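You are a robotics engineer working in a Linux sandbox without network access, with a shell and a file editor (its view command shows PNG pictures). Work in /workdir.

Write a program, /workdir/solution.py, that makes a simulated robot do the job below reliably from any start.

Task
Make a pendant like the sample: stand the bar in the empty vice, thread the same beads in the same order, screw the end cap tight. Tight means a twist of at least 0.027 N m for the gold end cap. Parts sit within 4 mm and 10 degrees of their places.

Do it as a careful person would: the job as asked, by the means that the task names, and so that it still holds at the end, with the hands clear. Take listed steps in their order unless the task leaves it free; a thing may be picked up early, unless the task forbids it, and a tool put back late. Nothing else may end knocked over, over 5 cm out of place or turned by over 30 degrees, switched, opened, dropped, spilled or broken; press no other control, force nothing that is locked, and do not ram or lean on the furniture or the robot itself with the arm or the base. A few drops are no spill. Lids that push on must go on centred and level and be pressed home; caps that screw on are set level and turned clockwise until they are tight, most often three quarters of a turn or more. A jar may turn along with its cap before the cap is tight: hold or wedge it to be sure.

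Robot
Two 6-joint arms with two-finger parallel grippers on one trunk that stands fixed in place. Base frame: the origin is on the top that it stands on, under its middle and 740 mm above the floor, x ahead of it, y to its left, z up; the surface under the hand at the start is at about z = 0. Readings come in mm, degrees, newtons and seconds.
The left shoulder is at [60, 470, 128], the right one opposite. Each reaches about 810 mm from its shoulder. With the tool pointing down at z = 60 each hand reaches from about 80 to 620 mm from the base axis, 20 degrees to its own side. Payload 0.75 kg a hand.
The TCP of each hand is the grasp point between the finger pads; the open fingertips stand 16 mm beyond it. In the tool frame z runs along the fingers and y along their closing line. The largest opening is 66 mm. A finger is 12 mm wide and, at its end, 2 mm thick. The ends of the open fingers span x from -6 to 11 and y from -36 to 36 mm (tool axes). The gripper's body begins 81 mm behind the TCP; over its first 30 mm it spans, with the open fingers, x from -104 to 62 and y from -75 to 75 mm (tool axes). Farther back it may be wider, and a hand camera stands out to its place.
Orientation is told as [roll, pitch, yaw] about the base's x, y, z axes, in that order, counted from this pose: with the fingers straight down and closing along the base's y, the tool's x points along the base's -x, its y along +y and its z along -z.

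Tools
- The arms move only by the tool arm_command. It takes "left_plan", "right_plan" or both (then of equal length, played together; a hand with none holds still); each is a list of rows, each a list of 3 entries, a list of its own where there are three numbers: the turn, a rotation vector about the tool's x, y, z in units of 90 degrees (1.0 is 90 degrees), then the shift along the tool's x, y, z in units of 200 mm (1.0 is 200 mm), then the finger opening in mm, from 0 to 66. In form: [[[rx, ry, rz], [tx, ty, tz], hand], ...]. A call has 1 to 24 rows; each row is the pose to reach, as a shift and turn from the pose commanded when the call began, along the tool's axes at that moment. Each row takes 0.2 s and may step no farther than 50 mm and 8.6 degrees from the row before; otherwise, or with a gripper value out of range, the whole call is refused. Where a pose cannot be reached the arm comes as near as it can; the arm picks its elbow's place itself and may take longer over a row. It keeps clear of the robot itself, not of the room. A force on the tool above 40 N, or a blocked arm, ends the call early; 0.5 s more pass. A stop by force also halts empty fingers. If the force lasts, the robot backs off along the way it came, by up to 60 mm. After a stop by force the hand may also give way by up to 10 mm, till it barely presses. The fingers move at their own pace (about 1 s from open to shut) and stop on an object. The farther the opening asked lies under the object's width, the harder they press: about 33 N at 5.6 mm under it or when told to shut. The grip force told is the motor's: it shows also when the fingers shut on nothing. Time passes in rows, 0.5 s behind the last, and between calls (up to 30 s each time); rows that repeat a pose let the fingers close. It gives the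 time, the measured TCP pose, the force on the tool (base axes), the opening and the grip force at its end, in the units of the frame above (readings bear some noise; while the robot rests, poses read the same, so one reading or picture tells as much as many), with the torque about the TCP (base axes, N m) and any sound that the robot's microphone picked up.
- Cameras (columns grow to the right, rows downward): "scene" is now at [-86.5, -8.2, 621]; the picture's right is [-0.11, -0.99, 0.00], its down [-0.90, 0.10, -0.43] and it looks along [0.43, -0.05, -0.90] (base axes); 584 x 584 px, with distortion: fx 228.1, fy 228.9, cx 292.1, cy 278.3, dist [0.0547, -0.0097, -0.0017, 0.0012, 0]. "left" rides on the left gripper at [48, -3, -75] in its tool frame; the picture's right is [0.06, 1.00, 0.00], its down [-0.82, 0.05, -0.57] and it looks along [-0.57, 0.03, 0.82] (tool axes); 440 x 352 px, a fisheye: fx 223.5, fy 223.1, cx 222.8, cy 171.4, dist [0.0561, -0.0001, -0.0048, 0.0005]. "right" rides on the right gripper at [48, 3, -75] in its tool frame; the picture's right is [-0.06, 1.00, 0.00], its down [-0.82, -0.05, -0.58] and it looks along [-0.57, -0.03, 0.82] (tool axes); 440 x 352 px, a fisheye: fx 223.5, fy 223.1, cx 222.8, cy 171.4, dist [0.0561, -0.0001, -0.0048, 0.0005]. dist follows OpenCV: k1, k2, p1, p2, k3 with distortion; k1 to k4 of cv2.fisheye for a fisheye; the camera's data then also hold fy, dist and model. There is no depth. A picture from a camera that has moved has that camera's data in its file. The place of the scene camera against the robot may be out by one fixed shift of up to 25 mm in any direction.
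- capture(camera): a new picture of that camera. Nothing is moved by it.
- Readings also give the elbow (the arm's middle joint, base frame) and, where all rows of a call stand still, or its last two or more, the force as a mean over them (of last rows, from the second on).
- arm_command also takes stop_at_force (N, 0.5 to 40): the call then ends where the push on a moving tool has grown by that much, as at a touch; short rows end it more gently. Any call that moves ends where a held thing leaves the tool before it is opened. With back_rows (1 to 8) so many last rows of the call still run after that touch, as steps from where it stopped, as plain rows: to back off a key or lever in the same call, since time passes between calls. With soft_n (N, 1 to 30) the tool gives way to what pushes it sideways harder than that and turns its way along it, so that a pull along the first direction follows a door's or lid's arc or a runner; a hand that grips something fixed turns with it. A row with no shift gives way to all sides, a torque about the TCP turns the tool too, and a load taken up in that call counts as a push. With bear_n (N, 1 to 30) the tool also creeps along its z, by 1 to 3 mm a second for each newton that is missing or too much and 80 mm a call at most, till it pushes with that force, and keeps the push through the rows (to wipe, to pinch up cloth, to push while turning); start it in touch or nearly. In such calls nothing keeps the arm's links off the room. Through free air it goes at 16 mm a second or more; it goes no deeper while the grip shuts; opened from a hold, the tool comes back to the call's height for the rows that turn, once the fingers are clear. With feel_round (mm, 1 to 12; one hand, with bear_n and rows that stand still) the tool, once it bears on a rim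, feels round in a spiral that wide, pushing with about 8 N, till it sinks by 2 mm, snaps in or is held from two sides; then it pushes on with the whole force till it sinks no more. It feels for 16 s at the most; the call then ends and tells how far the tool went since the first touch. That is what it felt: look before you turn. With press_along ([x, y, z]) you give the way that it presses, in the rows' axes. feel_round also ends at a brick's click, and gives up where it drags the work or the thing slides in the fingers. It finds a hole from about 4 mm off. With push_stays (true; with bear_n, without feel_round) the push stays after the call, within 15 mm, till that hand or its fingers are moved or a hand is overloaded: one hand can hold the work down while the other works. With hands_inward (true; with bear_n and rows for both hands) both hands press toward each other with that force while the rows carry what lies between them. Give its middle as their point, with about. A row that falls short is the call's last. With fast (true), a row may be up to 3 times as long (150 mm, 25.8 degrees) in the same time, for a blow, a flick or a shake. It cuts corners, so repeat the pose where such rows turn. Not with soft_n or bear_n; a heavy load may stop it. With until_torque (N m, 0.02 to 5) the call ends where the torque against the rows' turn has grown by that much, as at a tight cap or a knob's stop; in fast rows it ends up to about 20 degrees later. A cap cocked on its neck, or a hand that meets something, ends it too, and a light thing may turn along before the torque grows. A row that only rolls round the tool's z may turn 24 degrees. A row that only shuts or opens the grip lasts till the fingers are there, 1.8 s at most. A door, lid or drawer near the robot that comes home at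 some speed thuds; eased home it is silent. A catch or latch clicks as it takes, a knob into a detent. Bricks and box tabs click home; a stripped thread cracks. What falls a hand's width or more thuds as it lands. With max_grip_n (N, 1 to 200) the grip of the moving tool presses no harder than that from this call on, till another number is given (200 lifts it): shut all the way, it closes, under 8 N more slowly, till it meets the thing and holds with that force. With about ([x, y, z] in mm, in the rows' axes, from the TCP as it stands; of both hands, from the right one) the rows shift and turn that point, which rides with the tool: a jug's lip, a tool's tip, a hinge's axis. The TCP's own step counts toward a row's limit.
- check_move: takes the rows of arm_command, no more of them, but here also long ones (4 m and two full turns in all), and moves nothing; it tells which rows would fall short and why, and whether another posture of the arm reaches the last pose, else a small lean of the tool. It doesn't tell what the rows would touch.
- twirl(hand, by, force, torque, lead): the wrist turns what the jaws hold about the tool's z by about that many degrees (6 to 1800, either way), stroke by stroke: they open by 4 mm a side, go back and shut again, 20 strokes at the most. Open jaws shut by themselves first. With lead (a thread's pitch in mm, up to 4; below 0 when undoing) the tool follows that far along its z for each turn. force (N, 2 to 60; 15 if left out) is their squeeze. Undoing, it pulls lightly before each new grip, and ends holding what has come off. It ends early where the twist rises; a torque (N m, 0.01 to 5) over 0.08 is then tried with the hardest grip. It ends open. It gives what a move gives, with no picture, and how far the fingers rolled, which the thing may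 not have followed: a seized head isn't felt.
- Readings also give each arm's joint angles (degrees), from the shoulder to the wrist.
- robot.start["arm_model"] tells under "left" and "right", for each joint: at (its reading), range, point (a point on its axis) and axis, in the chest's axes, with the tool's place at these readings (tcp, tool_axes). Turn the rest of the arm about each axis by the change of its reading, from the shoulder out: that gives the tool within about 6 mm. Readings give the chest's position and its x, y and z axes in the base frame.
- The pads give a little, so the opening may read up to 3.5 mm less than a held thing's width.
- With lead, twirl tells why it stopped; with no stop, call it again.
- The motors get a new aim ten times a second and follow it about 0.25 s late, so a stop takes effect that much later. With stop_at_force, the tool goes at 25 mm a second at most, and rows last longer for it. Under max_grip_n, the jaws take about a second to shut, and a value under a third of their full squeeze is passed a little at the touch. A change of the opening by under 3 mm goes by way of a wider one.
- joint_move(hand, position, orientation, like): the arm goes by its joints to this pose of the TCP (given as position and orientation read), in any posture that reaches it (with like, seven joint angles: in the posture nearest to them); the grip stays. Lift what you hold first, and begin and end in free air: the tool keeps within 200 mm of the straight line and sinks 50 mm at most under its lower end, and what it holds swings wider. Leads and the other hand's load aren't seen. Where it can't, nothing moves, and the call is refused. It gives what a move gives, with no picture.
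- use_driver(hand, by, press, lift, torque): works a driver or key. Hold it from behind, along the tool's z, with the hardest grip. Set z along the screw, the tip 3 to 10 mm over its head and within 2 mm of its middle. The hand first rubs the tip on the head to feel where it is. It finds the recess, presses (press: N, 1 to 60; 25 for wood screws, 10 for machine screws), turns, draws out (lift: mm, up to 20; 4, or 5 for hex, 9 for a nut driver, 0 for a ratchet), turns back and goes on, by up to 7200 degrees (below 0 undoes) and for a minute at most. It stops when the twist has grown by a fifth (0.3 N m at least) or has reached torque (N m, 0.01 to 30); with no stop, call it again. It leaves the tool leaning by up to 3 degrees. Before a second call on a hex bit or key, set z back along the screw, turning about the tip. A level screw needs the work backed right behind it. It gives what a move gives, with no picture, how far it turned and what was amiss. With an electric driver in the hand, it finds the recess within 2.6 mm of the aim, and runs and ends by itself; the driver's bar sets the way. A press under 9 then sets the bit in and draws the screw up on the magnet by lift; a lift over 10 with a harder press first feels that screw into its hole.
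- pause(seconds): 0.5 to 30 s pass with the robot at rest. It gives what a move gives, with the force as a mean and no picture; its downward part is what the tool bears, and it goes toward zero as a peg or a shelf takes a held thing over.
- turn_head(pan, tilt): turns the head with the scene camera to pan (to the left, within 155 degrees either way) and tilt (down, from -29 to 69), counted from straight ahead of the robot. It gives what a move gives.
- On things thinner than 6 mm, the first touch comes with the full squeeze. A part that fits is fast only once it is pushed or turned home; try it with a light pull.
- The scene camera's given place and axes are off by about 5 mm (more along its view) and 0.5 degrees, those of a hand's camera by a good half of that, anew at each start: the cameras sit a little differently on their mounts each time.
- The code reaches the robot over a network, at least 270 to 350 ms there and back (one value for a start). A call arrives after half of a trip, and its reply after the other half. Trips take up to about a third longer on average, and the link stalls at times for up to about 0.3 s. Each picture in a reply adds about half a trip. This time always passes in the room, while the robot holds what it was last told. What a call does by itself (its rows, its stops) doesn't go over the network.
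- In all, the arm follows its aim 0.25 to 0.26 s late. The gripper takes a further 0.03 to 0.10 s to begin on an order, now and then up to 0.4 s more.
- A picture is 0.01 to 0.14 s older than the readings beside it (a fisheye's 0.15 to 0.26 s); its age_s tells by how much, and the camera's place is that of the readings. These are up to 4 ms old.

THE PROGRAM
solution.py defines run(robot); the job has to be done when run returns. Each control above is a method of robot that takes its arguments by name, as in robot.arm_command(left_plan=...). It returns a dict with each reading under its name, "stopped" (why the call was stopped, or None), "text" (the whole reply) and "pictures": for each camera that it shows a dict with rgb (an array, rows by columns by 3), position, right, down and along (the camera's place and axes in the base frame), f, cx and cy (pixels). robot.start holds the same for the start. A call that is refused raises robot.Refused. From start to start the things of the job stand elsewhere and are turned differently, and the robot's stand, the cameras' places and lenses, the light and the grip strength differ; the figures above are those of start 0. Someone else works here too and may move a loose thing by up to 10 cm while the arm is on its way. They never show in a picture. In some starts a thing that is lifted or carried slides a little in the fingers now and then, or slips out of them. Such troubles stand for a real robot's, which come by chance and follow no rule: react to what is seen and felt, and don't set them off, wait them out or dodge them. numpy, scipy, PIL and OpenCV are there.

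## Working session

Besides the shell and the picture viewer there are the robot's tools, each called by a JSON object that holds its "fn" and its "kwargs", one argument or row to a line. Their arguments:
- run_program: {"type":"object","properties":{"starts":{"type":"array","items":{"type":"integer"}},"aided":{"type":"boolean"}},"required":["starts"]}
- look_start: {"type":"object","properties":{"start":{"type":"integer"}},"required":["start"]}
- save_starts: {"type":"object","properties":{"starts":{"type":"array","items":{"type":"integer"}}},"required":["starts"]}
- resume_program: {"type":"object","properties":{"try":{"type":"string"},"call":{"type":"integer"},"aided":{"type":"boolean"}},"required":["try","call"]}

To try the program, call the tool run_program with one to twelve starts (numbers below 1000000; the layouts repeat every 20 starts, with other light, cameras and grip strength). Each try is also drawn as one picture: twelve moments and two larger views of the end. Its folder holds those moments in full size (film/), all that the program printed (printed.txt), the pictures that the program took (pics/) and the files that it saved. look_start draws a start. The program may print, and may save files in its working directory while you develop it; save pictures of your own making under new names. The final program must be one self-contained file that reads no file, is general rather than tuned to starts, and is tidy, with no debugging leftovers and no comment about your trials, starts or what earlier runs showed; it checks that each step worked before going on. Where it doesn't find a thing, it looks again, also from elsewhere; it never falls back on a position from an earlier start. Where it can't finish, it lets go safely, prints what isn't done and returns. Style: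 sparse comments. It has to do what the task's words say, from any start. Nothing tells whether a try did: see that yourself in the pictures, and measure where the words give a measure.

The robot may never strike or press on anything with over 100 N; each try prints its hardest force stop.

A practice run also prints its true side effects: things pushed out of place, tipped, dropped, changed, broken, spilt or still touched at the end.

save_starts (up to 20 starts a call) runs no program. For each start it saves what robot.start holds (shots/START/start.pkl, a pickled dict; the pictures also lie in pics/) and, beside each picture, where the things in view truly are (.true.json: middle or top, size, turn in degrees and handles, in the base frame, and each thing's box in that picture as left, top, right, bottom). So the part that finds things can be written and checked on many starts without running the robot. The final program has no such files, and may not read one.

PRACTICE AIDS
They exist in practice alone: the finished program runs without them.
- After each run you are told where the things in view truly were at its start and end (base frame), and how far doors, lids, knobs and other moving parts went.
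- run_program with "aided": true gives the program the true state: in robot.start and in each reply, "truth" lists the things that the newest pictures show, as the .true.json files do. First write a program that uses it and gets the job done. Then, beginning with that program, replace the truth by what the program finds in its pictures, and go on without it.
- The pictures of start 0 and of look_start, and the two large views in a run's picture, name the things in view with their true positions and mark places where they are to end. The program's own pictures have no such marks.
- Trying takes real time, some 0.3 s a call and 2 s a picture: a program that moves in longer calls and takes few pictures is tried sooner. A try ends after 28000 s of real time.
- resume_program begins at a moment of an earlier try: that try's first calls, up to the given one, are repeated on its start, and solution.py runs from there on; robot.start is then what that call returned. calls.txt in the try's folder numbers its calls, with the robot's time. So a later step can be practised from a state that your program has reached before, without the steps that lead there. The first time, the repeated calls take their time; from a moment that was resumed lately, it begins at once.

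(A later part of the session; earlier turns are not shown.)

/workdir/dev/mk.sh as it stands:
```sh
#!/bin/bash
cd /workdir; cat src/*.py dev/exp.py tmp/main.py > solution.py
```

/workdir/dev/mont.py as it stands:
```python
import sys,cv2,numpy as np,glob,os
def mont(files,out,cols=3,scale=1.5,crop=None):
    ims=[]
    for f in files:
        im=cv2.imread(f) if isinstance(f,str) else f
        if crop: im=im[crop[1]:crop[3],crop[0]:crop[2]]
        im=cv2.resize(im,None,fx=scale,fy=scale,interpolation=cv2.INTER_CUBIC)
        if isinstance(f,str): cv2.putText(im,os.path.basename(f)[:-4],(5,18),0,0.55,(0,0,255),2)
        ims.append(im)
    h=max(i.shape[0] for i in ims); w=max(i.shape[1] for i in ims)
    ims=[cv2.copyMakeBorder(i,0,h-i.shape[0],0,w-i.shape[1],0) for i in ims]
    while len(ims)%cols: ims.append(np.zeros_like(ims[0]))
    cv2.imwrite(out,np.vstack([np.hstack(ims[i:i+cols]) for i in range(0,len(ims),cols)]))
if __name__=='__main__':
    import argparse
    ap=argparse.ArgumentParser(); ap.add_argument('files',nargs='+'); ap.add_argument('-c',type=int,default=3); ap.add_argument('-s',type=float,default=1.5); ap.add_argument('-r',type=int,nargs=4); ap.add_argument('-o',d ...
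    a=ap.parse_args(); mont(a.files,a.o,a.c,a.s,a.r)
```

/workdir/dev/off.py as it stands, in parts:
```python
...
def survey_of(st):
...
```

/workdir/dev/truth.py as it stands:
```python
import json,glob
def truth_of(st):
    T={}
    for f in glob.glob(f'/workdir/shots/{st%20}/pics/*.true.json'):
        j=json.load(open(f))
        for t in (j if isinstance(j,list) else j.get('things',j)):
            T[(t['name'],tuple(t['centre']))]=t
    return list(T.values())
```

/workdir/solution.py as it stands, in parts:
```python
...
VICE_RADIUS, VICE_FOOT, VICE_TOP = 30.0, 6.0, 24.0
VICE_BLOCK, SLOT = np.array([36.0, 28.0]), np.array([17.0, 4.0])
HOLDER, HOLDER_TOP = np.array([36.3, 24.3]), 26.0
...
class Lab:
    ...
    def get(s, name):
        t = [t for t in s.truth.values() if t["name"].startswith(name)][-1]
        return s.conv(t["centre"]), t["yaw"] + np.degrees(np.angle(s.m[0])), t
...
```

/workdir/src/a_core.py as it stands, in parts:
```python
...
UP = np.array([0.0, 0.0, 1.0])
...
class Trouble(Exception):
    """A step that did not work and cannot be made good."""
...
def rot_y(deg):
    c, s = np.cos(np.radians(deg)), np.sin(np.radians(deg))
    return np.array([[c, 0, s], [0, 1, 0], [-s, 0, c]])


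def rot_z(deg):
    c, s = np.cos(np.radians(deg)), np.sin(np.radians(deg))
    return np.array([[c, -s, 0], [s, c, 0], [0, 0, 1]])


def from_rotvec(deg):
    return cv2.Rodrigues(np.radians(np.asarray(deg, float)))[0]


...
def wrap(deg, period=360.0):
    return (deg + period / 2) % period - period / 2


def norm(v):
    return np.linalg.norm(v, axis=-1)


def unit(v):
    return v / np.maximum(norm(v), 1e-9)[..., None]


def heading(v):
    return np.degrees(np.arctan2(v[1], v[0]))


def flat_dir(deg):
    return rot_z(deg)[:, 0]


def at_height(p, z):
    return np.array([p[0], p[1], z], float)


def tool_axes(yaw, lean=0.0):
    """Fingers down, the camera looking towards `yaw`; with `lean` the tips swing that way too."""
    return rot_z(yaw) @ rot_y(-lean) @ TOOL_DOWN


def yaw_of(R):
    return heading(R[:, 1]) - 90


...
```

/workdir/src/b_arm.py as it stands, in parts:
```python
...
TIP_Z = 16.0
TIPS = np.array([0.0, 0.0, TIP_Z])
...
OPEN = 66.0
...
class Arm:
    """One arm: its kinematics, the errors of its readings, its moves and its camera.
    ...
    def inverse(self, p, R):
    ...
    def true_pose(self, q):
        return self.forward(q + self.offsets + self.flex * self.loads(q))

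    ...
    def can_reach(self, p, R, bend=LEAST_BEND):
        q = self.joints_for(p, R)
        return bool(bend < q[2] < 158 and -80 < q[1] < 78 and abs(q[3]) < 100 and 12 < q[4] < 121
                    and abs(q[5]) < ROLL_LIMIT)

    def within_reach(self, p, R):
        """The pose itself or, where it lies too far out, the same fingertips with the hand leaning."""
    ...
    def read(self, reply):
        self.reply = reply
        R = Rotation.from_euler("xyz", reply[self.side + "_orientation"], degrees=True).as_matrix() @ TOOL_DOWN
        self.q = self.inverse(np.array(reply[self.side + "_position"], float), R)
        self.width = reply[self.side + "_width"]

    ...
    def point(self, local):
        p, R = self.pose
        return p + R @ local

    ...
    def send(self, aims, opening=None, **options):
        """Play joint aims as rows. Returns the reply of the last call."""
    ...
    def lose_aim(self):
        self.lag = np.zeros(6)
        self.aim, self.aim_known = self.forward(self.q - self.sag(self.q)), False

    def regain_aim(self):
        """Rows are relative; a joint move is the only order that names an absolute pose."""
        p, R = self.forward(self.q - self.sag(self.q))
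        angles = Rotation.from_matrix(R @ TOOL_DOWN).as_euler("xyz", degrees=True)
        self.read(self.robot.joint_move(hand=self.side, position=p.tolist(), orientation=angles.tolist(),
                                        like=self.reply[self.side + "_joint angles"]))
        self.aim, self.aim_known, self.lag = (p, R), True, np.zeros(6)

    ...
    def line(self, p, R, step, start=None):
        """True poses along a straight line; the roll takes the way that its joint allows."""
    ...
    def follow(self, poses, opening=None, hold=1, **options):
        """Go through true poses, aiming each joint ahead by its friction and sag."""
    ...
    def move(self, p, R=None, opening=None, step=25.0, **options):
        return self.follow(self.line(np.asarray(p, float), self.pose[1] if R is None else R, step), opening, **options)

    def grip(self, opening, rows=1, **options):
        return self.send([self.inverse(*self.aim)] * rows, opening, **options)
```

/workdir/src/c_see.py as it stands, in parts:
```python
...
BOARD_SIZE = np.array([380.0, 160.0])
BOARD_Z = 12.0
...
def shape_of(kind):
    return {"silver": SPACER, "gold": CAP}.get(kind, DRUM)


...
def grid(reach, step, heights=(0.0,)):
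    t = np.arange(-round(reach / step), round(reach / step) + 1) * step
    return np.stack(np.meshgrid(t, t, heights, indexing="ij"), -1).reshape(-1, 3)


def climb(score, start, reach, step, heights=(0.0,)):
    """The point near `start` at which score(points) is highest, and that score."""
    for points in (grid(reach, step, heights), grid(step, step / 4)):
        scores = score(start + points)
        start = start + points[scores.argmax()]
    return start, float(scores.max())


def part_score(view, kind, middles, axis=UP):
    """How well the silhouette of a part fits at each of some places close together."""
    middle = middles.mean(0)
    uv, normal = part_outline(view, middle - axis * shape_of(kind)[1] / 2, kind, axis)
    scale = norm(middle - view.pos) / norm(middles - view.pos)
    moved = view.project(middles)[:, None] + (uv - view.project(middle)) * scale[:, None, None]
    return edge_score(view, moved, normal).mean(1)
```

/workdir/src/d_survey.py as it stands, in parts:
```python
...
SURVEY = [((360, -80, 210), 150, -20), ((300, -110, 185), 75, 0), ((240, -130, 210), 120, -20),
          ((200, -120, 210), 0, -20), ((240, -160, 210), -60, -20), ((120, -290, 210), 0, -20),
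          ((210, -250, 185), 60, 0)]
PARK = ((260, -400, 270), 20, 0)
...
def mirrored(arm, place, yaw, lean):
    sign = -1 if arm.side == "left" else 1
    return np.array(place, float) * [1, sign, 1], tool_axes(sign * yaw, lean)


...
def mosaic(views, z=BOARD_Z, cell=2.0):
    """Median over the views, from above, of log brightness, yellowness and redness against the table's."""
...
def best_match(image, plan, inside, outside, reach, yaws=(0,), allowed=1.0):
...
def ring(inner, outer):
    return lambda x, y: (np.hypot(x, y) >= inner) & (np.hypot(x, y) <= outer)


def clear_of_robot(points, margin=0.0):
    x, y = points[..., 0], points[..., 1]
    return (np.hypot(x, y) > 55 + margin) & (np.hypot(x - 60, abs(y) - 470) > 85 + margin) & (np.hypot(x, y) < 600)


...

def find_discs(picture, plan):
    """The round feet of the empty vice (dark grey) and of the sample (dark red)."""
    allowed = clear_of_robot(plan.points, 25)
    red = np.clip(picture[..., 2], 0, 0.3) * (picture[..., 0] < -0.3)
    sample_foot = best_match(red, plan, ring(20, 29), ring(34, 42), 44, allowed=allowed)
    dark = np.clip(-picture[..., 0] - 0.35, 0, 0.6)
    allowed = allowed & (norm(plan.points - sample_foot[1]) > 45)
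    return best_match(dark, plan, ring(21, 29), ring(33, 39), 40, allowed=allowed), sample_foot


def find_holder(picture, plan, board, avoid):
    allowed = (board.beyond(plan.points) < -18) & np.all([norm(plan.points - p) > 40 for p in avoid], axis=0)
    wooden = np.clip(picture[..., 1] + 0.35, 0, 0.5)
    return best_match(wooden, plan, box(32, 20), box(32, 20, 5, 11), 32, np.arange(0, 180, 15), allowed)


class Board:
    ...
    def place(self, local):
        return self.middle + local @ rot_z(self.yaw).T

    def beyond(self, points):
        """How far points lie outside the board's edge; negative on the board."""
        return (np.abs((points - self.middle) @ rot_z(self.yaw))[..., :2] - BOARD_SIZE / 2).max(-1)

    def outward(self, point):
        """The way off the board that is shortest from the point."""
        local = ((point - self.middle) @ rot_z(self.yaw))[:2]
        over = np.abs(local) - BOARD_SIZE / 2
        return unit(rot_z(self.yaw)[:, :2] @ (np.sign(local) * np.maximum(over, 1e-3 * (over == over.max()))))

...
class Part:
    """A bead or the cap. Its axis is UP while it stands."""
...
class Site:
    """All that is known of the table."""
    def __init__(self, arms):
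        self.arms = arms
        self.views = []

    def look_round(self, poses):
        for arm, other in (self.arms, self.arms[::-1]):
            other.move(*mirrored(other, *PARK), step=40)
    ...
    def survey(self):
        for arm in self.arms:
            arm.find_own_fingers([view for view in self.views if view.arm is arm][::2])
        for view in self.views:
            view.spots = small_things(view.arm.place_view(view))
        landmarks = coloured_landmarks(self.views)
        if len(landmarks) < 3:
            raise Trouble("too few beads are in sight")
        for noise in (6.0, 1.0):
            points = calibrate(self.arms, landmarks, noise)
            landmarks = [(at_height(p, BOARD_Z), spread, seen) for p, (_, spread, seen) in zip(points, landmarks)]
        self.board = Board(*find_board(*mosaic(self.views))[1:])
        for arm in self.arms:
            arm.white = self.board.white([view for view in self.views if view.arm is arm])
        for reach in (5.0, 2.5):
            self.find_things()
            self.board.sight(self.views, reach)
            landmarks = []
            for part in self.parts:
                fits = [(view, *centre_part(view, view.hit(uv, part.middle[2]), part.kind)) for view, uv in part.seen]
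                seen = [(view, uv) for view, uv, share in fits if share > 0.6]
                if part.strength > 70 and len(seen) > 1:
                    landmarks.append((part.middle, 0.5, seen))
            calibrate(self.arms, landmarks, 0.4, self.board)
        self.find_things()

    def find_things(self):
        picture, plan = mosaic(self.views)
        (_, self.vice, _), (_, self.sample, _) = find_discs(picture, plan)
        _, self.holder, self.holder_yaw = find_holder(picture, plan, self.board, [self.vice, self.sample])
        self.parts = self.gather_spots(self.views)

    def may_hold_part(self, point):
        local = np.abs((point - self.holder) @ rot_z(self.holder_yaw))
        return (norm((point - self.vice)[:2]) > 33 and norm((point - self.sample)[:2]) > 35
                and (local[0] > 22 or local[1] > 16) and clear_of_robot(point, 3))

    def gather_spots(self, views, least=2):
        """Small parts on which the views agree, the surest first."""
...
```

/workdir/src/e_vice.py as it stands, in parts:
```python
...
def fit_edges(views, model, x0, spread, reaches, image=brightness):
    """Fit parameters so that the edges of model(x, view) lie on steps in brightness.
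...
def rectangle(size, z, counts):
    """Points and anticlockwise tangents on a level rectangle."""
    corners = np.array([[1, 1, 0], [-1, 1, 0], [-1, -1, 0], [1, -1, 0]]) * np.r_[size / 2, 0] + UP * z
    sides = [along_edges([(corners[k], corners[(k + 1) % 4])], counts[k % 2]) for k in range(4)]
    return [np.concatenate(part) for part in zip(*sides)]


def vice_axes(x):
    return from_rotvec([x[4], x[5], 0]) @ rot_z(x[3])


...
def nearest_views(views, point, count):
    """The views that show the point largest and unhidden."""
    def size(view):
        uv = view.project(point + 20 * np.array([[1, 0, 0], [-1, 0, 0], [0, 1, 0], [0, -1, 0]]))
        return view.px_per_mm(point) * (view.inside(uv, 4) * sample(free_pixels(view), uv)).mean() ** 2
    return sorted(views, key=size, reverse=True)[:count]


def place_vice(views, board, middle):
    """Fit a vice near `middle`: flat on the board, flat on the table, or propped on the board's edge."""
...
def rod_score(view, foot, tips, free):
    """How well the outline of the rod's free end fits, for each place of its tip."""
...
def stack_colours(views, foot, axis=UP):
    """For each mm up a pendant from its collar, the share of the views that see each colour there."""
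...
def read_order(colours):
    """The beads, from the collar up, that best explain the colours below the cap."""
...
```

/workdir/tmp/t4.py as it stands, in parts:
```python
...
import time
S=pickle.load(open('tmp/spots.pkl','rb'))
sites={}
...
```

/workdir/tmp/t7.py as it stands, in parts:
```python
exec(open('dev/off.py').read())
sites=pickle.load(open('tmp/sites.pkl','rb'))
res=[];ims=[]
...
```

```bash
cd /workdir && cat > src/f_plan.py <<'E'


# ---------------------------------------------------------------- room for the hand

SAFE_Z = 140.0
HAND_BOXES = np.array([[[-32, -77, -200], [32, 77, -79]], [[28, -22, -130], [68, 22, -62]],
                       [[-106, -27, -200], [-30, 27, -79]]], float)
TIP_CORNERS = np.array([[-1.1, 0, TIP_Z], [8.6, 0, TIP_Z]])
YAWS = np.arange(-180, 180, 15)


def pose_with(local, point, R):
    """The tool's pose that brings its point `local` to `point`."""
    return np.asarray(point, float) - R @ local, R


def raised(pose, height):
    return pose[0] + UP * height, pose[1]


def hand_gap(pose, opening, points):
    """Roughly how far the nearest of the points is from the hand, or the hand's body from the table."""
    p, R = pose
    local = (points - p) @ R
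    x, back, out = local[:, 0], TIP_Z - local[:, 2], np.abs(local[:, 1]) - opening / 2
    gaps = [np.max([-back, 0.98 * (x - 8.6 - 0.21 * back), 0.92 * (-1.1 - 0.42 * back - x), -out - opening / 2,
                    0.9 * (out - 2 - 0.49 * back), out - 30, back - 100, np.abs(x) - 32], axis=0).min()]
    for low, high in HAND_BOXES:
        gaps.append(np.maximum(low - local, local - high).max(1).min())
        gaps.append(p[2] + np.minimum(low * R[2], high * R[2]).sum() - BOARD_Z)
    return min(gaps)


def column(point, radius, low, high):
    t = np.linspace(0, 2 * np.pi, int(6 + 1.2 * radius), endpoint=False)
    rim = np.c_[np.cos(t), np.sin(t), 0 * t] * radius
    return np.concatenate([at_height(point, z) + rim for z in np.arange(high, low - 0.1, -10.0)])


TRUNK = np.r_[column(0 * UP, 55, 0, 70), column(0 * UP, 38, 80, 400),
              column((60, 470), 85, 0, 130), column((60, -470), 85, 0, 130)]


def obstacles(site, *left_out):
    """Points on all that stands about; left_out may name "vice", "bar", "holder" and parts."""
    things = [TRUNK, column(site.sample, 40, 20, 40), column(site.sample, 9, 46, 116)]
    if "holder" not in left_out:
        things.append(site.holder[:3] + rectangle(HOLDER + 2, 0.0, (9, 6))[0] @ rot_z(site.holder[3]).T)
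    if "vice" not in left_out:
        top = site.vice[2] + 6 * (norm(site.vice[4:]) > 3)
        things += [column(site.vice, VICE_RADIUS, top - 18, top - 18), column(site.vice, 23, top, top)]
    if "bar" not in left_out:
        slot = site.vice if site.bar_in_vice else site.holder
        things.append(column(slot, 9 if site.bar_in_vice else 4, slot[2], slot[2] + BAR - 5))
    for part in site.parts:
        if part not in left_out:
            things.append(column(part.middle, 7, part.middle[2] + 5, part.middle[2] + 6))
    return np.concatenate(things)


def awkwardness(arm, poses, opening, points, room=10.0):
    """A cost for working in these poses: infinite out of reach, high where the hand comes near things."""
    if not all(arm.can_reach(*pose) for pose in poses):
        return np.inf
    gap = min(hand_gap(pose, opening, points) for pose in poses)
    joints = np.array([arm.inverse(*pose) for pose in poses])
    return (max(0.0, room - gap) ** 2 + 200 * max(0.0, 1 - gap) + np.abs(joints[:, 5]).max() ** 2 / 2000
            + max(0.0, 35 - joints[:, 2].min()) / 2)


def cheapest(options, what):
    """The choice of the (cost, choice) pair that costs least."""
    cost, choice = min(options, key=lambda option: option[0], default=(np.inf, None))
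    if cost > 2000:
        raise Trouble("there is no way to " + what)
    return choice


def route(arm, pose, opening, points, hanging):
    """True poses from where the hand is to `pose`: straight if that is short and clear, else over everything."""
    start = arm.pose
    ends = [p + R @ TIPS for p, R in (start, pose)]
    direct = arm.line(*pose, 8)
    if norm((ends[1] - ends[0])[:2]) < 60 and not hanging:
        gaps = [hand_gap(step, opening, points) for step in [start] + direct]
        if min(gaps) > min(6.0, gaps[0] - 1, gaps[-1] - 1):
            return direct
    above = [raised(end, max(0.0, SAFE_Z + hanging - tips[2])) for end, tips in zip((start, pose), ends)]
    across = arm.line(*above[1], 25, start=above[0])
    gaps = [hand_gap(step, opening, TRUNK) for step in [above[0]] + across]
    if min(gaps) < min(15.0, gaps[0] - 2, gaps[-1] - 2):
        out = [(p + unit(at_height(p, 0)) * max(0.0, 200 - norm(p[:2])), R) for p, R in above]
        across = arm.line(*out[0], 25, start=above[0]) + arm.line(*out[1], 25, start=out[0]) + arm.line(
            *above[1], 25, start=out[1])
    return arm.line(*above[0], 14) + across + arm.line(*pose, 12, start=above[1])
E
python3 - <<'E'
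s=open('src/b_arm.py').read()
i=s.index('    def grip(self')
s=s[:i]+'''    def steer(self, point, local, tolerance=0.5):
        """Bring the tool's point `local` over `point` with the wrist, which has the least friction."""
        for _ in range(4):
            error = (point - self.point(local))[:2]
            if norm(error) < tolerance:
                break
            nudged = [self.true_pose(self.q + np.eye(6)[j]) for j in (3, 4)]
            lever = np.array([(p + R @ local - self.point(local))[:2] for p, R in nudged]).T
            aim = self.inverse(*self.aim) - self.lag * [1, 1, 1, 0, 0, 0]
            self.lag[:3] = 0
            aim[3:5] += 0.7 * np.linalg.solve(lever, error)
            self.send([aim])

    def grip(self, opening, **options):
        """Move the fingers, the joints aimed where they stand so that they do not creep."""
        aim = self.inverse(*self.aim) - self.lag * [1, 1, 1, 0, 0, 0]
        self.lag[:3] = 0
        return self.send([aim, aim], opening, **options)
'''
open('src/b_arm.py','w').write(s)
s=open('src/d_survey.py').read()
s=s.replace('''        self.views = []

    def look_round''','''        self.views = []
        self.bar_in_vice = False

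    def look_round''')
s=s.replace('''        self.find_things()

    def find_things(self):
        picture, plan = mosaic(self.views)
        (_, self.vice, _), (_, self.sample, _) = find_discs(picture, plan)
        _, self.holder, self.holder_yaw = find_holder(picture, plan, self.board, [self.vice, self.sample])
        self.parts = self.gather_spots(self.views)
''','''        self.find_things()
        self.parts = [part for part in self.parts if part.strength > 40]
        self.vice = place_vice(self.views, self.board, self.vice[:3])[0]
        self.holder = fit_edges(nearest_views(self.views, self.holder[:3], 5), holder_edges, self.holder,
                                np.array([5, 5, 0.1, 15]), (6, 3, 1.5), blueness)[0]
        self.sample = fit_edges(nearest_views(self.views, self.sample, 4), vice_edges,
                                np.r_[self.sample + UP * VICE_TOP, self.board.yaw + 90, 0, 0],
                                np.array([3, 3, 0.1, 5, 0.05, 0.05]), (4, 2))[0][:3]

    def find_things(self):
        picture, plan = mosaic(self.views)
        (_, vice, _), (_, self.sample, _) = find_discs(picture, plan)
        _, holder, yaw = find_holder(picture, plan, self.board, [vice, self.sample])
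        self.vice, self.holder = np.r_[vice, 0, 0, 0], np.r_[holder[:2], HOLDER_TOP, yaw]
        self.parts = self.gather_spots(self.views)
''')
s=s.replace('''        local = np.abs((point - self.holder) @ rot_z(self.holder_yaw))
        return (norm((point - self.vice)[:2]) > 33 and''','''        local = np.abs((point - self.holder[:3]) @ rot_z(self.holder[3]))
        return (norm(point[:2] - self.vice[:2]) > 33 and''')
open('src/d_survey.py','w').write(s)
E
cat > src/g_job.py <<'E'


# ---------------------------------------------------------------- the job

PART_OPENING, BAR_OPENING = 28.0, 20.0
# Where the rod's tip is in the tool frame for the pictures that find it.
ROD_SIGHTS = np.array([[30.0, 22, -10], [26, 0, -2], [30, -22, -10]])
# Offsets for one try after another, in case what is seen is a little out.
SEARCH = np.array([[0, 0], [0, 0], [0.9, 0], [-0.9, 0], [0, 0.9], [0, -0.9], [0, 0], [1.2, 1.2], [-1.2, -1.2],
                   [1.2, -1.2], [-1.2, 1.2], [0, 0], [2, 0], [-2, 0]])


class Slipped(Exception):
    """What the hand held is no longer in it."""


class Load:
    """What a hand holds: a point of it and its axes, in the tool frame."""

    def __init__(self, arm, kind, point, axes):
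        p, R = arm.pose
        self.arm, self.kind, self.point, self.axes = arm, kind, R.T @ (point - p), R.T @ axes
        self.point[1] = 0

    def pose(self, point, axes, local=np.zeros(3)):
        """The tool's pose that brings the point `local` of the load to `point`, its axes to `axes`."""
        return pose_with(self.point + self.axes @ local, point, axes @ self.axes.T)

    def where(self, local=np.zeros(3)):
        return self.arm.point(self.point + self.axes @ local)

    def check(self):
        if self.arm.width < (0.7 if self.kind == "bar" else 5.0):
            raise Slipped


class Job:
    def __init__(self, robot):
        self.robot = robot
        self.arms = [Arm(robot, side) for side in ("left", "right")]
        self.site = Site(self.arms)
        self.busy = None
        self.stack = []

    # getting about

    def go(self, arm, pose, opening=None, beside=(), hanging=0.0, hold=2):
        """Take the hand to a pose, the other hand out of the way."""
        if self.busy not in (None, arm):
            self.park(self.busy)
        self.busy = arm
        wide = max(arm.width, opening or 0)
        arm.follow(route(arm, pose, wide, obstacles(self.site, *beside), hanging), opening, hold=hold)

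    def park(self, arm):
        self.go(arm, mirrored(arm, *PARK), hold=0)
        arm.regain_aim()
        self.busy = None

    def nearer_arm(self, point):
        return min(self.arms, key=lambda arm: norm(arm.shoulder - point[:3]))

    def look_at(self, arm, point, local, opening=None, yaws=YAWS, lean=0.0, beside=(), hanging=0.0):
        """A picture with `point` at the tool's point `local`, or from higher up where there is no room."""
        points = obstacles(self.site, *beside)
        options = []
        for yaw in yaws:
            for height in (0, 20, 45, 80, 120):
                pose = arm.within_reach(*raised(pose_with(local, point, tool_axes(yaw, lean)), height))
                cost = awkwardness(arm, [pose], opening or arm.width, points, 12.0)
                options.append((cost + height / 2, pose))
        self.go(arm, cheapest(options, "look there"), opening, beside, hanging)
        return arm.look()

    # the sample

    def read_sample(self):
        site, arm = self.site, self.nearer_arm(self.site.sample)
        foot = site.sample + UP * (COLLAR - SEAT)
        views, yaws = [], YAWS
        for _ in range(4):
            views.append(self.look_at(arm, foot + UP * 80, np.array([-42.0, 0, 8]), OPEN, yaws, lean=25))
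            yaws = [yaw for yaw in yaws if abs(wrap(yaw - yaw_of(arm.pose[1]))) > 40]
            orders = [read_order(stack_colours(seen, foot))[1] for seen in (views, views[-1:], views[:-1] or views)]
            if len(views) > 1 and orders[0] == orders[1] == orders[2]:
                break
        return orders[0]

    # the vice

    def see_vice(self, arm, hanging=0.0, yaws=YAWS):
        """Bring the vice's place up to date from above it."""
        site = self.site
        for _ in range(3):
            height = BAR + 20 if site.bar_in_vice else 70 + hanging
            view = self.look_at(arm, site.vice[:3], np.array([30.0, 0, height]), yaws=yaws, hanging=hanging)
            if self.refit_vice([view], (5, 2.5, 1.2)):
                return
            self.seek_vice()
        raise Trouble("the vice is not to be found")

    def refit_vice(self, views, reaches):
        tilt = 2.0 if norm(self.site.vice[4:]) > 3 else 0.05
        vice, share = fit_edges(views, vice_edges, self.site.vice, np.array([5, 5, 0.3, 5, tilt, tilt]), reaches)
        if share > 0.5:
            self.site.vice = vice
        return share > 0.5

    def seek_vice(self):
        site = self.site
        views = self.look_about(self.busy, site.vice[:3])
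        (_, middle, _), _ = find_discs(*mosaic(views), site.sample)
        site.vice = place_vice(views, site.board, middle)[0]

    def look_about(self, arm, point):
        """Pictures from high above of all within a hand's length of the point."""
        views = []
        for turn in (0, 120, 240, 60):
            target = at_height(point + 45 * flat_dir(turn), BOARD_Z)
            yaws = heading(point - arm.shoulder) + np.array([0, 45, -45, 90, -90]) + 30 * (turn - 120) / 120
            views.append(self.look_at(arm, target, np.array([30.0, 0, 190]), yaws=yaws))
        return views

    def level_vice(self):
        """Draw a vice that is propped on the board's edge off it, so that it stands flat."""
        site = self.site
        for _ in range(4):
            arm = self.nearer_arm(site.vice)
            self.see_vice(arm)
            if norm(site.vice[4:]) < 3:
                return
            foot = site.vice[:3] - vice_axes(site.vice) @ UP * VICE_TOP
            shift = site.board.outward(foot) * (VICE_RADIUS + 6 - site.board.beyond(foot))
            held = site.vice[:3] - vice_axes(site.vice) @ UP * 9
            end = at_height(foot + shift, VICE_TOP - 9)
            points = obstacles(site, "vice")
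            options = []
            for turn in (0, 90, 180, 270):
                opening = VICE_BLOCK[1 if turn % 180 == 0 else 0] + 18
                grasp = pose_with(TIPS + [3.5, 0, 0], held, vice_axes(site.vice) @ tool_axes(turn))
                flat = pose_with(TIPS + [3.5, 0, 0], end, tool_axes(site.vice[3] + turn))
                options.append((awkwardness(arm, [grasp, flat], opening, points), (grasp, flat, opening)))
            grasp, flat, opening = cheapest(options, "take hold of the vice")
            self.go(arm, (grasp[0] - 25 * grasp[1][:, 2], grasp[1]), opening)
            arm.move(*grasp, step=6)
            arm.grip(0)
            arm.move(*raised(grasp, 4), step=2)
            arm.move(flat[0] + UP * (grasp[0][2] + 3 - flat[0][2]), grasp[1], step=3)
            arm.move(*flat, step=2)
            arm.grip(opening)
            site.vice = np.r_[at_height(arm.point(TIPS + [3.5, 0, 0]), VICE_TOP), site.vice[3], 0, 0]
            arm.move(*raised(arm.pose, 25), step=8)
        raise Trouble("the vice does not stand flat")

    # the bar

    def plan_bar(self):
        """The arm and the tool's axes with which to take the bar, so that it can also be set in the vice."""
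        site, options = self.site, []
        points = obstacles(site, "bar", "holder", "vice")
        for arm in self.arms:
            for lean in (0, 10, 20, 30):
                for turn in np.arange(0, 360, 15):
                    held = tool_axes(turn, lean)
                    costs = []
                    for slot, flips in ((site.holder, (0,)), (site.vice, (0, 180))):
                        costs.append(min(awkwardness(
                            arm, [self.bar_grasp(slot, rot_z(slot[3] + flip) @ held, h) for h in (0, 20)],
                            BAR_OPENING, points) for flip in flips))
                    cost = sum(costs) + lean + 12 * abs(np.sin(np.radians(turn)))
                    options.append((cost, (arm, rot_z(site.holder[3]) @ held)))
        return cheapest(options, "bring the bar to the vice")

    @staticmethod
    def bar_grasp(slot, R, height=0.0):
        return pose_with(np.array([3.5, 0, TIP_Z - 3]), slot[:3] + UP * (COLLAR - SEAT + 6 + height), R)

    def take_bar(self):
        site = self.site
        arm, R = self.plan_bar()
        for _ in range(3):
            self.go(arm, self.bar_grasp(site.holder, R, 80), BAR_OPENING)
            self.refit_holder(arm.look())
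            arm.move(*self.bar_grasp(site.holder, R, 25), step=8, hold=2)
            self.refit_holder(arm.look())
            grasp = self.bar_grasp(site.holder, R)
            arm.move(*grasp, step=5)
            arm.steer(grasp[0] + R @ TIPS, TIPS, 1.0)
            arm.grip(0)
            if 0.7 < arm.width < 4:
                bar = Load(arm, "bar", site.holder[:3] - UP * SEAT, rot_z(site.holder[3]))
                arm.move(*raised(arm.pose, 22), step=3)
                return bar
            arm.grip(BAR_OPENING)
            arm.move(*raised(grasp, 80), step=8)
        raise Trouble("the bar is not in its holder")

    def refit_holder(self, view):
        holder, share = fit_edges([view], holder_edges, self.site.holder, np.array([5, 5, 0.3, 3]), (4, 2, 1.2), blueness)
        if share > 0.5:
            self.site.holder = holder

    def set_bar(self, bar):
        """Hook one corner of the tab into the slot, slide it to the slot's end, then right the bar and push it home."""
        site, arm = self.site, bar.arm
        corner = np.array([TAB, 0, 0])

        def pose(along, across, depth, tilt=0.0, roll=0.0):
            slot = rot_z(site.vice[3] + flip)
            axes = slot @ rot_y(tilt) @ from_rotvec([roll, 0, 0])
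            return bar.pose(site.vice[:3] + slot @ [along, across, -depth], axes, corner)

        def depth():
            bar.check()
            return site.vice[2] - bar.where(corner)[2]

        def ramp(a, b, steps):
            return [pose(*(np.array(a) + (np.array(b) - a) * t)) for t in np.arange(1, steps + 1) / steps]

        self.see_vice(arm, hanging=25)
        points, options = obstacles(site, "bar", "vice"), []
        for flip in (0, 180):
            options.append((awkwardness(arm, [pose(3, 0, -12, 9), pose(TAB, 0, SEAT)], BAR_OPENING, points), flip))
        flip = cheapest(options, "set the bar in the vice")
        self.go(arm, pose(3, 0, -12, 9), hanging=25)
        for attempt, across in enumerate([0, 0, 0.8, -0.8, 0, 1.5, -1.5, 0.4, -0.4, 2.2, -2.2, 0]):
            bar.check()
            self.refit_vice([arm.look()], (4, 2, 1.2))
            arm.move(*pose(3, across, -3, 9), step=3)
            arm.steer(site.vice[:3] + rot_z(site.vice[3] + flip) @ [3, across, 0], bar.point + bar.axes @ corner)
            arm.follow(ramp((3, across, -3, 9), (3, across, 2.5, 9), 4))
            if depth() < 1.2:
                arm.follow([pose(3, across + y, 2.5, 9) for y in (0.7, 1.4, 2, 1, 0, -0.7, -1.4, -2, -1, 0)])
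            if depth() > 1.2:
                arm.follow(ramp((3, across, 2.5, 9), (TAB + 1.5, across, 4, 9), 8)
                           + ramp((TAB + 1.5, across, 4, 9), (TAB + 1, across, 8, 7), 4))
            if depth() > 4:
                arm.follow(ramp((TAB + 1, across, 8, 7), (TAB + 0.5, across, 11, 0), 7)
                           + ramp((TAB + 0.5, across, 11, 0), (TAB + 0.5, across, SEAT + 3, 0), 4))
            if depth() > SEAT - 3:
                arm.grip(BAR_OPENING)
                site.bar_in_vice = True
                arm.move(*raised(arm.pose, 80), step=8)
                return
            arm.move(*raised(arm.pose, max(depth(), 0) + 4), step=3)
            arm.move(*pose(3, 0, -12, 9), step=4, hold=2)
        raise Trouble("the bar does not go into the vice")

    def plan_work(self):
        """The arm that threads, and the tool's axes for it."""
        site, options = self.site, []
        points = obstacles(site, "bar", "vice")
        tip = site.vice[:3] + UP * (BAR - SEAT)
        for arm in self.arms:
            for yaw in YAWS:
                R = tool_axes(yaw)
                poses = [pose_with(local, tip, R) for local in list(ROD_SIGHTS) + [TIPS + 14 * UP, TIPS - 62 * UP]]
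                options.append((awkwardness(arm, poses, PART_OPENING, points, 20.0), (arm, R)))
        return cheapest(options, "work at the vice")

    def rod_foot(self):
        return self.site.vice[:3] - UP * SEAT

    def stack_top(self):
        """Height of the threaded beads' top over the bar's foot."""
        return COLLAR + sum(shape_of(kind)[1] for kind in self.stack)

    def find_rod(self, arm, R):
        """The rod's tip, from pictures close beside it, and those pictures."""
        tip = self.rod_foot() + UP * BAR
        above = pose_with(np.array([30.0, 0, TIP_Z + 14]), tip, R)
        self.go(arm, above, beside=["bar"], hold=0)
        views = []
        for local in ROD_SIGHTS:
            arm.move(*pose_with(local, tip, R), step=9, hold=2)
            views.append(arm.look())
        arm.move(*above, step=9, hold=0)
        self.refit_vice(views, (3, 1.5, 1.2))
        foot, free = self.rod_foot(), BAR - self.stack_top()

        def score(tips):
            return np.mean([rod_score(view, foot, tips, free - 3) for view in views], axis=0)

        tip, sureness = climb(score, foot + UP * (BAR - 0.5), 7, 0.4, (-0.8, 0, 0.8))
        return tip + UP * 0.5, sureness, views

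    # small parts

    def part_grasp(self, part, R):
        """The tool's pose for gripping a part, the fingertips just clear of what it rests on."""
        radius, height = shape_of(part.kind)
        floor = part.middle[2] - (height / 2 if part.axis[2] > 0.5 else radius)
        p, R = pose_with(np.array([0.5 if part.kind == "gold" else 2.5, 0, TIP_Z - height / 2 + 2]), part.middle, R)
        return p + UP * max(0.0, floor + 2 - (p + TIP_CORNERS @ R.T)[:, 2].min()), R

    def points_about(self, part):
        points = obstacles(self.site, part)
        if part.middle[2] < BOARD_Z:
            rim = self.site.board.place(rectangle(BOARD_SIZE, 0.0, (120, 50))[0] * [1, 1, 0])
            points = np.r_[points, rim]
        return points

    def plan_grasp(self, part):
        """The arm and the tool's axes for taking a part: the threading arm upright if it can be."""
        points, options = self.points_about(part), []
        for arm in self.arms:
            for lean in (0, 12, 24):
                for yaw in YAWS:
                    R = tool_axes(yaw, lean)
                    cost = awkwardness(arm, [self.part_grasp(part, R)], PART_OPENING, points)
                    options.append((cost + lean + 70 * (arm is not self.worker or lean > 0), (arm, R)))
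        return cheapest(options, f"take the {part.kind} part")

    def examine(self, arm, part, R):
        """Look at a part from close by and bring its place up to date. False if it is not there."""
        site, height = self.site, shape_of(part.kind)[1]
        yaws = [yaw_of(R)]
        views = [self.look_at(arm, part.middle, np.array(local), PART_OPENING, yaws, beside=[part])
                 for local in ([40.0, 0, 55], [3.0, 0, 40])]
        fits = []
        for level in (0.0, BOARD_Z):
            guess = at_height(part.middle, level + height / 2)
            if site.board.beyond(guess) * (1 if level else -1) < 8:
                fits.append(climb(lambda middles: np.mean([part_score(view, part.kind, middles) for view in views], 0),
                                  guess, 7, 0.5))
        part.middle, sureness = max(fits, key=lambda fit: fit[1])
        return sureness > 0.5

    def pick(self, arm, part, R):
        grasp = self.part_grasp(part, R)
        self.go(arm, raised(grasp, 16), PART_OPENING, beside=[part], hold=0)
        arm.move(*grasp, step=4)
        arm.steer(grasp[0] + R @ TIPS, TIPS, 0.9)
        arm.grip(0)
        load = Load(arm, part.kind, part.middle, rot_z(yaw_of(R)))
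        self.site.parts.remove(part)
        arm.move(*raised(arm.pose, 20), step=5)
        load.check()
        return load

    def ferry(self, load):
        """Set a part down where the threading arm can take it upright."""
        site, arm = self.site, load.arm
        points, options = obstacles(site), []
        radius, height = shape_of(load.kind)
        for spot in grid(180, 20) + [260, 0, 0]:
            spot[2] = site.board.level(spot) + height / 2
            room = min(norm(points[:, :2] - spot[:2]).min(), abs(site.board.beyond(spot)) + 10, norm(spot[:2] - site.vice[:2]) - 30)
            upright = pose_with(TIPS, spot, tool_axes(heading(spot - self.worker.shoulder)))
            if room > 20 and self.worker.can_reach(*upright, bend=35):
                for turn in (0, 45, -45):
                    axes = rot_z(heading(spot - arm.shoulder) + turn)
                    cost = awkwardness(arm, [load.pose(spot, axes)], PART_OPENING, points)
                    options.append((cost + max(0, 45 - room), (spot, axes)))
        spot, axes = cheapest(options, "hand a part over")
        self.go(arm, load.pose(spot + UP * 14, axes), hold=0)
        load.check()
        arm.move(*load.pose(spot - UP * 0.7, axes), step=3)
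        arm.grip(PART_OPENING)
        site.parts.insert(0, Part(load.kind, at_height(load.where(), spot[2]), 100.0))
        arm.move(*raised(arm.pose, 20), step=5, hold=0)

    def fetch(self, kind):
        """Get a part of this kind into the threading hand."""
        for _ in range(8):
            parts = [part for part in self.site.parts if part.kind == kind]
            if not parts:
                raise Trouble(f"no {kind} part is to be found")
            part = parts[0]
            arm, R = self.plan_grasp(part)
            if not self.examine(arm, part, R):
                self.site.parts.remove(part)
                continue
            load = self.pick(arm, part, R)
            if arm is self.worker and R[2, 2] < -0.999:
                return load
            self.ferry(load)
        raise Trouble(f"the {kind} part cannot be picked up")

    def see_load(self, load, views):
        """Bring the held part's place in the fingers up to date."""
        def score(points):
            return np.mean([part_score(view, load.kind, view.tool[0] + points @ view.tool[1].T,
                                       view.tool[1] @ load.axes[:, 2]) for view in views], axis=0)

        load.point, sureness = climb(lambda points: score(points) - 0.1 * points[:, 1] ** 2, load.point * [1, 0, 1], 4, 0.4)
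        return sureness

    def enter(self, load):
        """Get the rod's tip into the hole of the held part, by light pecks, looking anew before each."""
        arm, R = load.arm, self.work_axes
        axes = R @ load.axes
        foot = -UP * shape_of(load.kind)[1] / 2
        self.see_vice(arm, yaws=[yaw_of(R)])
        for offset in SEARCH:
            load.check()
            tip, sureness, views = self.find_rod(arm, R)
            self.see_load(load, views)
            target = tip + rot_z(yaw_of(R))[:, :2] @ offset
            arm.move(*load.pose(target + UP * 12, axes, foot), step=7, hold=0)
            arm.move(*load.pose(target + UP * 3, axes, foot), step=3)
            arm.steer(target, load.point + load.axes @ foot)
            for depth in (3.5, 6.0):
                arm.move(*load.pose(target - UP * depth, axes, foot), step=2)
                load.check()
                if tip[2] - load.where(foot)[2] < depth - 2.5:
                    break
            else:
                return axes
            arm.move(*load.pose(tip + UP * 14, axes, foot), step=4, hold=0)
        raise Trouble(f"the {load.kind} part does not go onto the rod")

    def thread(self, kind):
        load = self.fetch(kind)
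        arm, axes = load.arm, self.enter(load)
        seat = self.rod_foot() + UP * (self.stack_top() + shape_of(kind)[1] / 2)
        arm.move(*load.pose(seat + UP * 2, axes), step=4)
        arm.grip(PART_OPENING)
        self.stack.append(kind)
        arm.move(*pose_with(load.point + 22 * UP, self.rod_foot() + UP * BAR, self.work_axes), step=8)
        arm.regain_aim()

    def run(self):
        site = self.site
        for arm in self.arms:
            arm.regain_aim()
        site.look_round(SURVEY)
        self.busy = self.arms[1]
        site.survey()
        order = self.read_sample()
        print("The sample, from the vice up:", ", ".join(order))
        self.level_vice()
        self.set_bar(self.take_bar())
        self.worker, self.work_axes = self.plan_work()
        for kind in order:
            self.thread(kind)
        self.close()
E
cat > dev/exp.py <<'E'


import pickle, sys, traceback, time
np.set_printoptions(precision=2, suppress=True, linewidth=200)
LOG = []; TRUTH = {}; STATE = {}
def conv(c):
    m = STATE.get("m", (1, 0)); z = (c[0] + 1j * c[1]) * m[0] + m[1]
    return np.array([z.real, z.imag, c[2]])
def true(name):
    return [f"{t['name'][:14]} {np.round(conv(t['centre']), 0).astype(int)} y{t['yaw']:.0f} t{t['tilt']}" for t in STATE.get("last", []) if t["name"].startswith(name)]
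class Spy:
    def __init__(s, robot): s.robot = robot
    def __getattr__(s, n):
        f = getattr(s.robot, n)
        if not callable(f) or isinstance(f, type): return f
        def g(**k):
            r = f(**k); STATE["calls"] = STATE.get("calls", 0) + 1; STATE["t"] = r.get("t", STATE.get("t"))
            if n == "capture":
                STATE["last"] = r.get("truth", [])
                if "m" not in STATE:
                    for t in STATE["last"]: TRUTH[(t["name"], tuple(np.round(np.array(t["centre"]) / 30)))] = t
            extra = [l for l in r["text"].split("\n") if ("sound" in l or "heard" in l or "reach" in l or "short" in l)]
            if r.get("stopped") or extra: print("  !!", STATE["calls"], n, r.get("stopped"), extra, where())
            return r
        return g
def where():
    return "/".join(f.name for f in traceback.extract_stack() if hasattr(Job, f.name) and f.name not in ("run", "go", "look_at", "__init__"))
_look = Arm.look
def look(self):
    v = _look(self); LOG.append((where() or "survey", self.side, v.rgb, v.q, v.width, STATE.get("last", []), STATE["calls"])); v.index = len(LOG) - 1
    return v
Arm.look = look
def after(cls, name):
    def deco(hook):
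        f = getattr(cls, name)
        def g(self, *a, **k):
            r = f(self, *a, **k); hook(self, r, *a, **k); return r
        g.__name__ = name; setattr(cls, name, g)
    return deco
@after(Site, "survey")
def _(site, r):
    C = np.array([t["centre"] for t in TRUTH.values() if t["name"].endswith("bead")])
    if len(C):
        P = np.array([p.middle for p in site.parts if p.kind != "gold"][:7]); Q = C[[norm(C - p).argmin() for p in P]]
        a, b = Q[:, 0] + 1j * Q[:, 1], P[:, 0] + 1j * P[:, 1]
        STATE["m"] = np.linalg.lstsq(np.c_[a, np.ones(len(a))], b, rcond=None)[0]
    else: STATE["m"] = (1, 0)
    print("parts", [(p.kind, int(p.strength)) for p in site.parts], "vice", site.vice)
def save(job):
    pickle.dump(dict(log=LOG, notes=STATE.get("notes"), cal=[(a.offsets, a.flex, a.cam_pos, a.cam_R, a.white) for a in job.arms], m=STATE.get("m"), start=job.robot.start,
                     board=(job.site.board.middle, job.site.board.yaw)), open("log.pkl", "wb"))
def note(kind, **k): STATE.setdefault("notes", []).append(dict(what=kind, pic=len(LOG), **k))
def run(robot):
    job = Job(Spy(robot))
    try: job.run()
    except (Trouble, Slipped): print(traceback.format_exc()[-500:])
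    finally: save(job)
E
cat > tmp/main.py <<'E'
@after(Job, "plan_bar")
def _(j, r): print("bar plan", r[0].side, round(wrap(yaw_of(r[1]) - j.site.holder[3])), "lean", round(np.degrees(np.arccos(-r[1][2, 2]))))
@after(Job, "examine")
def _(j, r, arm, part, R): print("examine", len(LOG), arm.side[0], part.kind, part.middle, r, true(part.kind)); note("examine", kind=part.kind, middle=part.middle.copy())
@after(Job, "find_rod")
def _(j, r, *a):
    STATE["tip"] = r[0]; print("  rod", len(LOG), r[0] - j.site.vice[:3], round(r[1], 2), true("pendant")); note("rod", tip=r[0], vice=j.site.vice.copy(), stack=list(j.stack))
@after(Job, "see_load")
def _(j, r, load, views): print("  load", load.point, round(r, 2)); STATE["load"] = load; note("load", kind=load.kind, point=load.point.copy(), axes=load.axes)
@after(Load, "check")
def _(load, r):
    w = where(); j = STATE["job"]
    if w.endswith("set_bar"):
        S = rot_z(j.site.vice[3]); e = S.T @ (load.where(np.array([TAB, 0, 0])) - j.site.vice[:3])
        if norm(e - STATE.get("e", 0)) > .01: print("  bar", e, true("pendant") if e[2] > 8 else "")
        STATE["e"] = e
    if w.endswith("enter") and STATE.get("load") is load:
        e = rot_z(yaw_of(j.work_axes)).T @ (load.where(-UP * shape_of(load.kind)[1] / 2) - STATE["tip"])
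        if e[2] < 6: print("    peck", e, "from", STATE["hover"])
@after(Arm, "steer")
def _(arm, r, point, local, *a):
    if "tip" in STATE: STATE["hover"] = rot_z(yaw_of(arm.pose[1])).T @ (arm.point(local) - STATE["tip"])
@after(Job, "__init__")
def _(j, r, *a): STATE["job"] = j
def close(j):
    load = j.fetch("gold"); arm = load.arm; axes = j.enter(load); foot = -UP * 6.5
    def rep(tag, r=None):
        print(tag, load.where(foot) - j.rod_foot(), arm.width, arm.reply[arm.side + "_wrist_force"], arm.reply[arm.side + "_wrist_torque"])
        if r: print([l for l in r["text"].split("\n") if not l.startswith(("left", "right_", "chest", "head"))])
        arm.look(); print("   ", true("pendant"), true("gold"), true("bead vice"))
    rep("entered")
    arm.move(*pose_with(TIPS, at_height(j.rod_foot(), arm.point(TIPS)[2] - 2), j.work_axes), step=1); rep("centred")
    r = arm.robot.twirl(hand=arm.side, by=720, force=15, torque=0.04, lead=0.5); arm.read(r); arm.lose_aim(); rep("twirl", r)
    r = arm.robot.twirl(hand=arm.side, by=360, force=15, torque=0.06, lead=0.5); arm.read(r); arm.lose_aim(); rep("twirl", r)
    arm.opening = 28; arm.move(*raised(arm.pose, 30), step=5); rep("clear")
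Job.close = close
E
python3 - <<'E'
s=open('/workdir/src/d_survey.py').read()
s=s.replace('''def find_discs(picture, plan):
    """The round feet of the empty vice (dark grey) and of the sample (dark red)."""
    allowed = clear_of_robot(plan.points, 25)
    red = np.clip(picture[..., 2], 0, 0.3) * (picture[..., 0] < -0.3)
    sample_foot = best_match(red, plan, ring(20, 29), ring(34, 42), 44, allowed=allowed)
    dark = np.clip(-picture[..., 0] - 0.35, 0, 0.6)
    allowed = allowed & (norm(plan.points - sample_foot[1]) > 45)
    return best_match(dark, plan, ring(21, 29), ring(33, 39), 40, allowed=allowed), sample_foot
''','''def find_sample(picture, plan):
    """The dark red foot of the sample's vice."""
    red = np.clip(picture[..., 2], 0, 0.3) * (picture[..., 0] < -0.3)
    return best_match(red, plan, ring(20, 29), ring(34, 42), 44, allowed=clear_of_robot(plan.points, 25))[1]


def find_vice(picture, plan, sample_place):
    """The dark grey foot of the other vice."""
    dark = np.clip(-picture[..., 0] - 0.35, 0, 0.6)
    allowed = clear_of_robot(plan.points, 25) & (norm((plan.points - sample_place)[..., :2]) > 45)
    return best_match(dark, plan, ring(21, 29), ring(33, 39), 40, allowed=allowed)[1]
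''')
s=s.replace('''        (_, vice, _), (_, self.sample, _) = find_discs(picture, plan)
''','''        self.sample = find_sample(picture, plan)
        vice = find_vice(picture, plan, self.sample)
''')
open('/workdir/src/d_survey.py','w').write(s)
s=open('/workdir/src/g_job.py').read()
s=s.replace('''        (_, middle, _), _ = find_discs(*mosaic(views), site.sample)
        site.vice = place_vice(views, site.board, middle)[0]''','''        site.vice = place_vice(views, site.board, find_vice(*mosaic(views), site.sample))[0]''')
open('/workdir/src/g_job.py','w').write(s)
E
dev/mk.sh; cat > tmp/a.py <<'E'
exec(open('dev/off.py').read())
import time
S=pickle.load(open('tmp/spots.pkl','rb'))
sites={}
for st in range(20):
    arms,views,T=survey_of(st)
    small_things=lambda v:S[st][views.index(v)]
    site=Site(list(arms.values())); site.views=views; site.survey()
    TT=[t for t in T if t['name'].endswith('bead') or 'cap' in t['name']]; C=np.array([t['centre'] for t in TT])
    pts=np.array([p.middle for p in site.parts[:7]])
    e=np.array([p-C[norm(C-p).argmin()] for p in pts]); off=np.median(e,0)
    sites[st]=(site,T,off)
    j=Job.__new__(Job); j.site=site; j.arms=site.arms; j.stack=[]
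    t0=time.time(); a,R=j.plan_bar(); t1=time.time(); j.worker,W=j.plan_work()
    out=[]
    for p in site.parts:
        if p.kind not in('green','pink'):
            b,G=j.plan_grasp(p); out.append(f"{p.kind[:2]}:{b.side[0]}{np.degrees(np.arccos(-G[2,2])):.0f}/{hand_gap(j.part_grasp(p,G),28,j.points_about(p)):.0f}")
    smp=[t for t in T if t['name'].startswith('sample')][0]
    print(st,(site.sample-off-smp['centre'])[:2],round(t1-t0,1),a.side,round(wrap(yaw_of(R)-site.holder[3])),round(np.degrees(np.arccos(-R[2,2]))),'work',j.worker.side,round(yaw_of(W)),*out,flush=True)
pickle.dump(sites,open('tmp/sites.pkl','wb'))
E
python3 tmp/a.py
```

```text
0 [ 1.39 -3.62] 1.2 right 0 0 work right 75 te:r0/2 bl:l0/62 si:l0/21 si:r0/36 pu:r0/31 go:r0/28 or:l0/18
1 [-1.37  0.12] 0.9 right 45 20 work right 75 si:r0/4 te:r0/13 or:r0/5 si:r0/27 pu:r0/26 go:r0/32 bl:r0/67
2 [-5.35 -0.06] 1.4 left 0 0 work left -60 go:l0/17 te:l0/39 or:l0/22 bl:r24/2 pu:r0/15 si:l0/37 si:l24/5
3 [-0.94  0.15] 0.9 left 0 0 work left -75 pu:l0/10 bl:r0/17 or:r0/18 go:l0/12 te:l0/13 si:l0/27 si:l0/20
4 [-7.22 -0.3 ] 1.1 left 0 0 work left -60 bl:l0/15 te:l0/11 pu:r0/10 or:r0/10 si:r12/9 si:r0/30 go:l24/10
5 [-3.14 -0.72] 1.2 left 0 0 work right 75 si:r0/10 go:r0/10 pu:r0/56 or:l0/33 bl:l0/21 te:l0/27 si:r0/19
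6 [-2.62 -0.29] 0.9 right 0 0 work right 75 pu:r0/19 bl:l0/13 si:r0/24 te:r0/56 or:r0/15 si:r0/44 go:r0/23
7 [-0.5   3.72] 0.7 left 0 0 work left -45 bl:l24/7 si:l0/13 si:r0/17 te:l0/28 pu:l24/0 or:r0/68 go:r0/26
8 [-2.13  0.81] 1.2 left 0 0 work right 75 si:r0/3 pu:r0/14 go:l0/57 te:l0/25 or:r0/11 si:r0/16 bl:r0/29
9 [-2.47  0.22] 0.8 left 150 10 work right 75 si:r0/11 go:r0/29 pu:l0/36 bl:r0/14 te:l0/19 si:l0/11 or:l12/7
10 [-0.11 -0.38] 1.0 left 0 0 work left -45 or:l24/1 pu:l0/33 bl:r0/7 te:r0/57 si:r0/17 go:r0/12 si:l0/15
11 [-2.56 -0.16] 1.7 left 0 0 work right 60 bl:r0/25 go:r0/16 te:r0/1 pu:r0/12 si:l0/44 si:r0/15 or:r0/25 go:l24/-3
12 [-0.01 -0.68] 1.7 left 0 0 work left -75 pu:r0/21 bl:l0/6 or:r0/10 te:r0/27 si:r0/27 go:l0/49 si:r0/36
13 [ 1.21 -0.37] 1.5 right 0 0 work right 75 go:r0/16 pu:r0/16 si:l24/8 bl:r0/42 si:r0/34 te:l0/52 or:r0/12
14 [-1.28 -0.44] 1.0 right 0 0 work right 45 bl:r0/13 si:r0/7 te:r0/14 or:r0/57 pu:r0/17 go:r24/2 si:r0/21
15 [ 1.18 -0.1 ] 1.1 left 0 0 work left -60 or:r0/-1 si:l0/21 pu:l0/9 go:l0/13 bl:r0/9 te:l0/11 si:l0/27
16 [-1.46 -0.24] 0.8 right 150 10 work right -225 si:l0/51 or:r0/29 si:r0/58 te:r0/31 go:l0/46 pu:r0/28 bl:r0/27
17 [-1.47  1.17] 0.9 left 0 0 work left -60 pu:l0/11 bl:l0/42 or:l0/40 si:r0/22 si:l24/8 te:r0/21 go:r0/24 si:l12/-4
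18 [-1.66 -0.05] 0.9 left 15 0 work left -120 pu:l0/13 bl:r0/37 si:l0/16 or:l0/31 te:l0/41 si:l24/7 go:l0/68
19 [-6.43  2.87] 1.0 left 0 0 work left -60 pu:r0/20 si:l0/13 si:l0/7 bl:l0/31 or:r0/16 te:l0/21 go:l0/5
```

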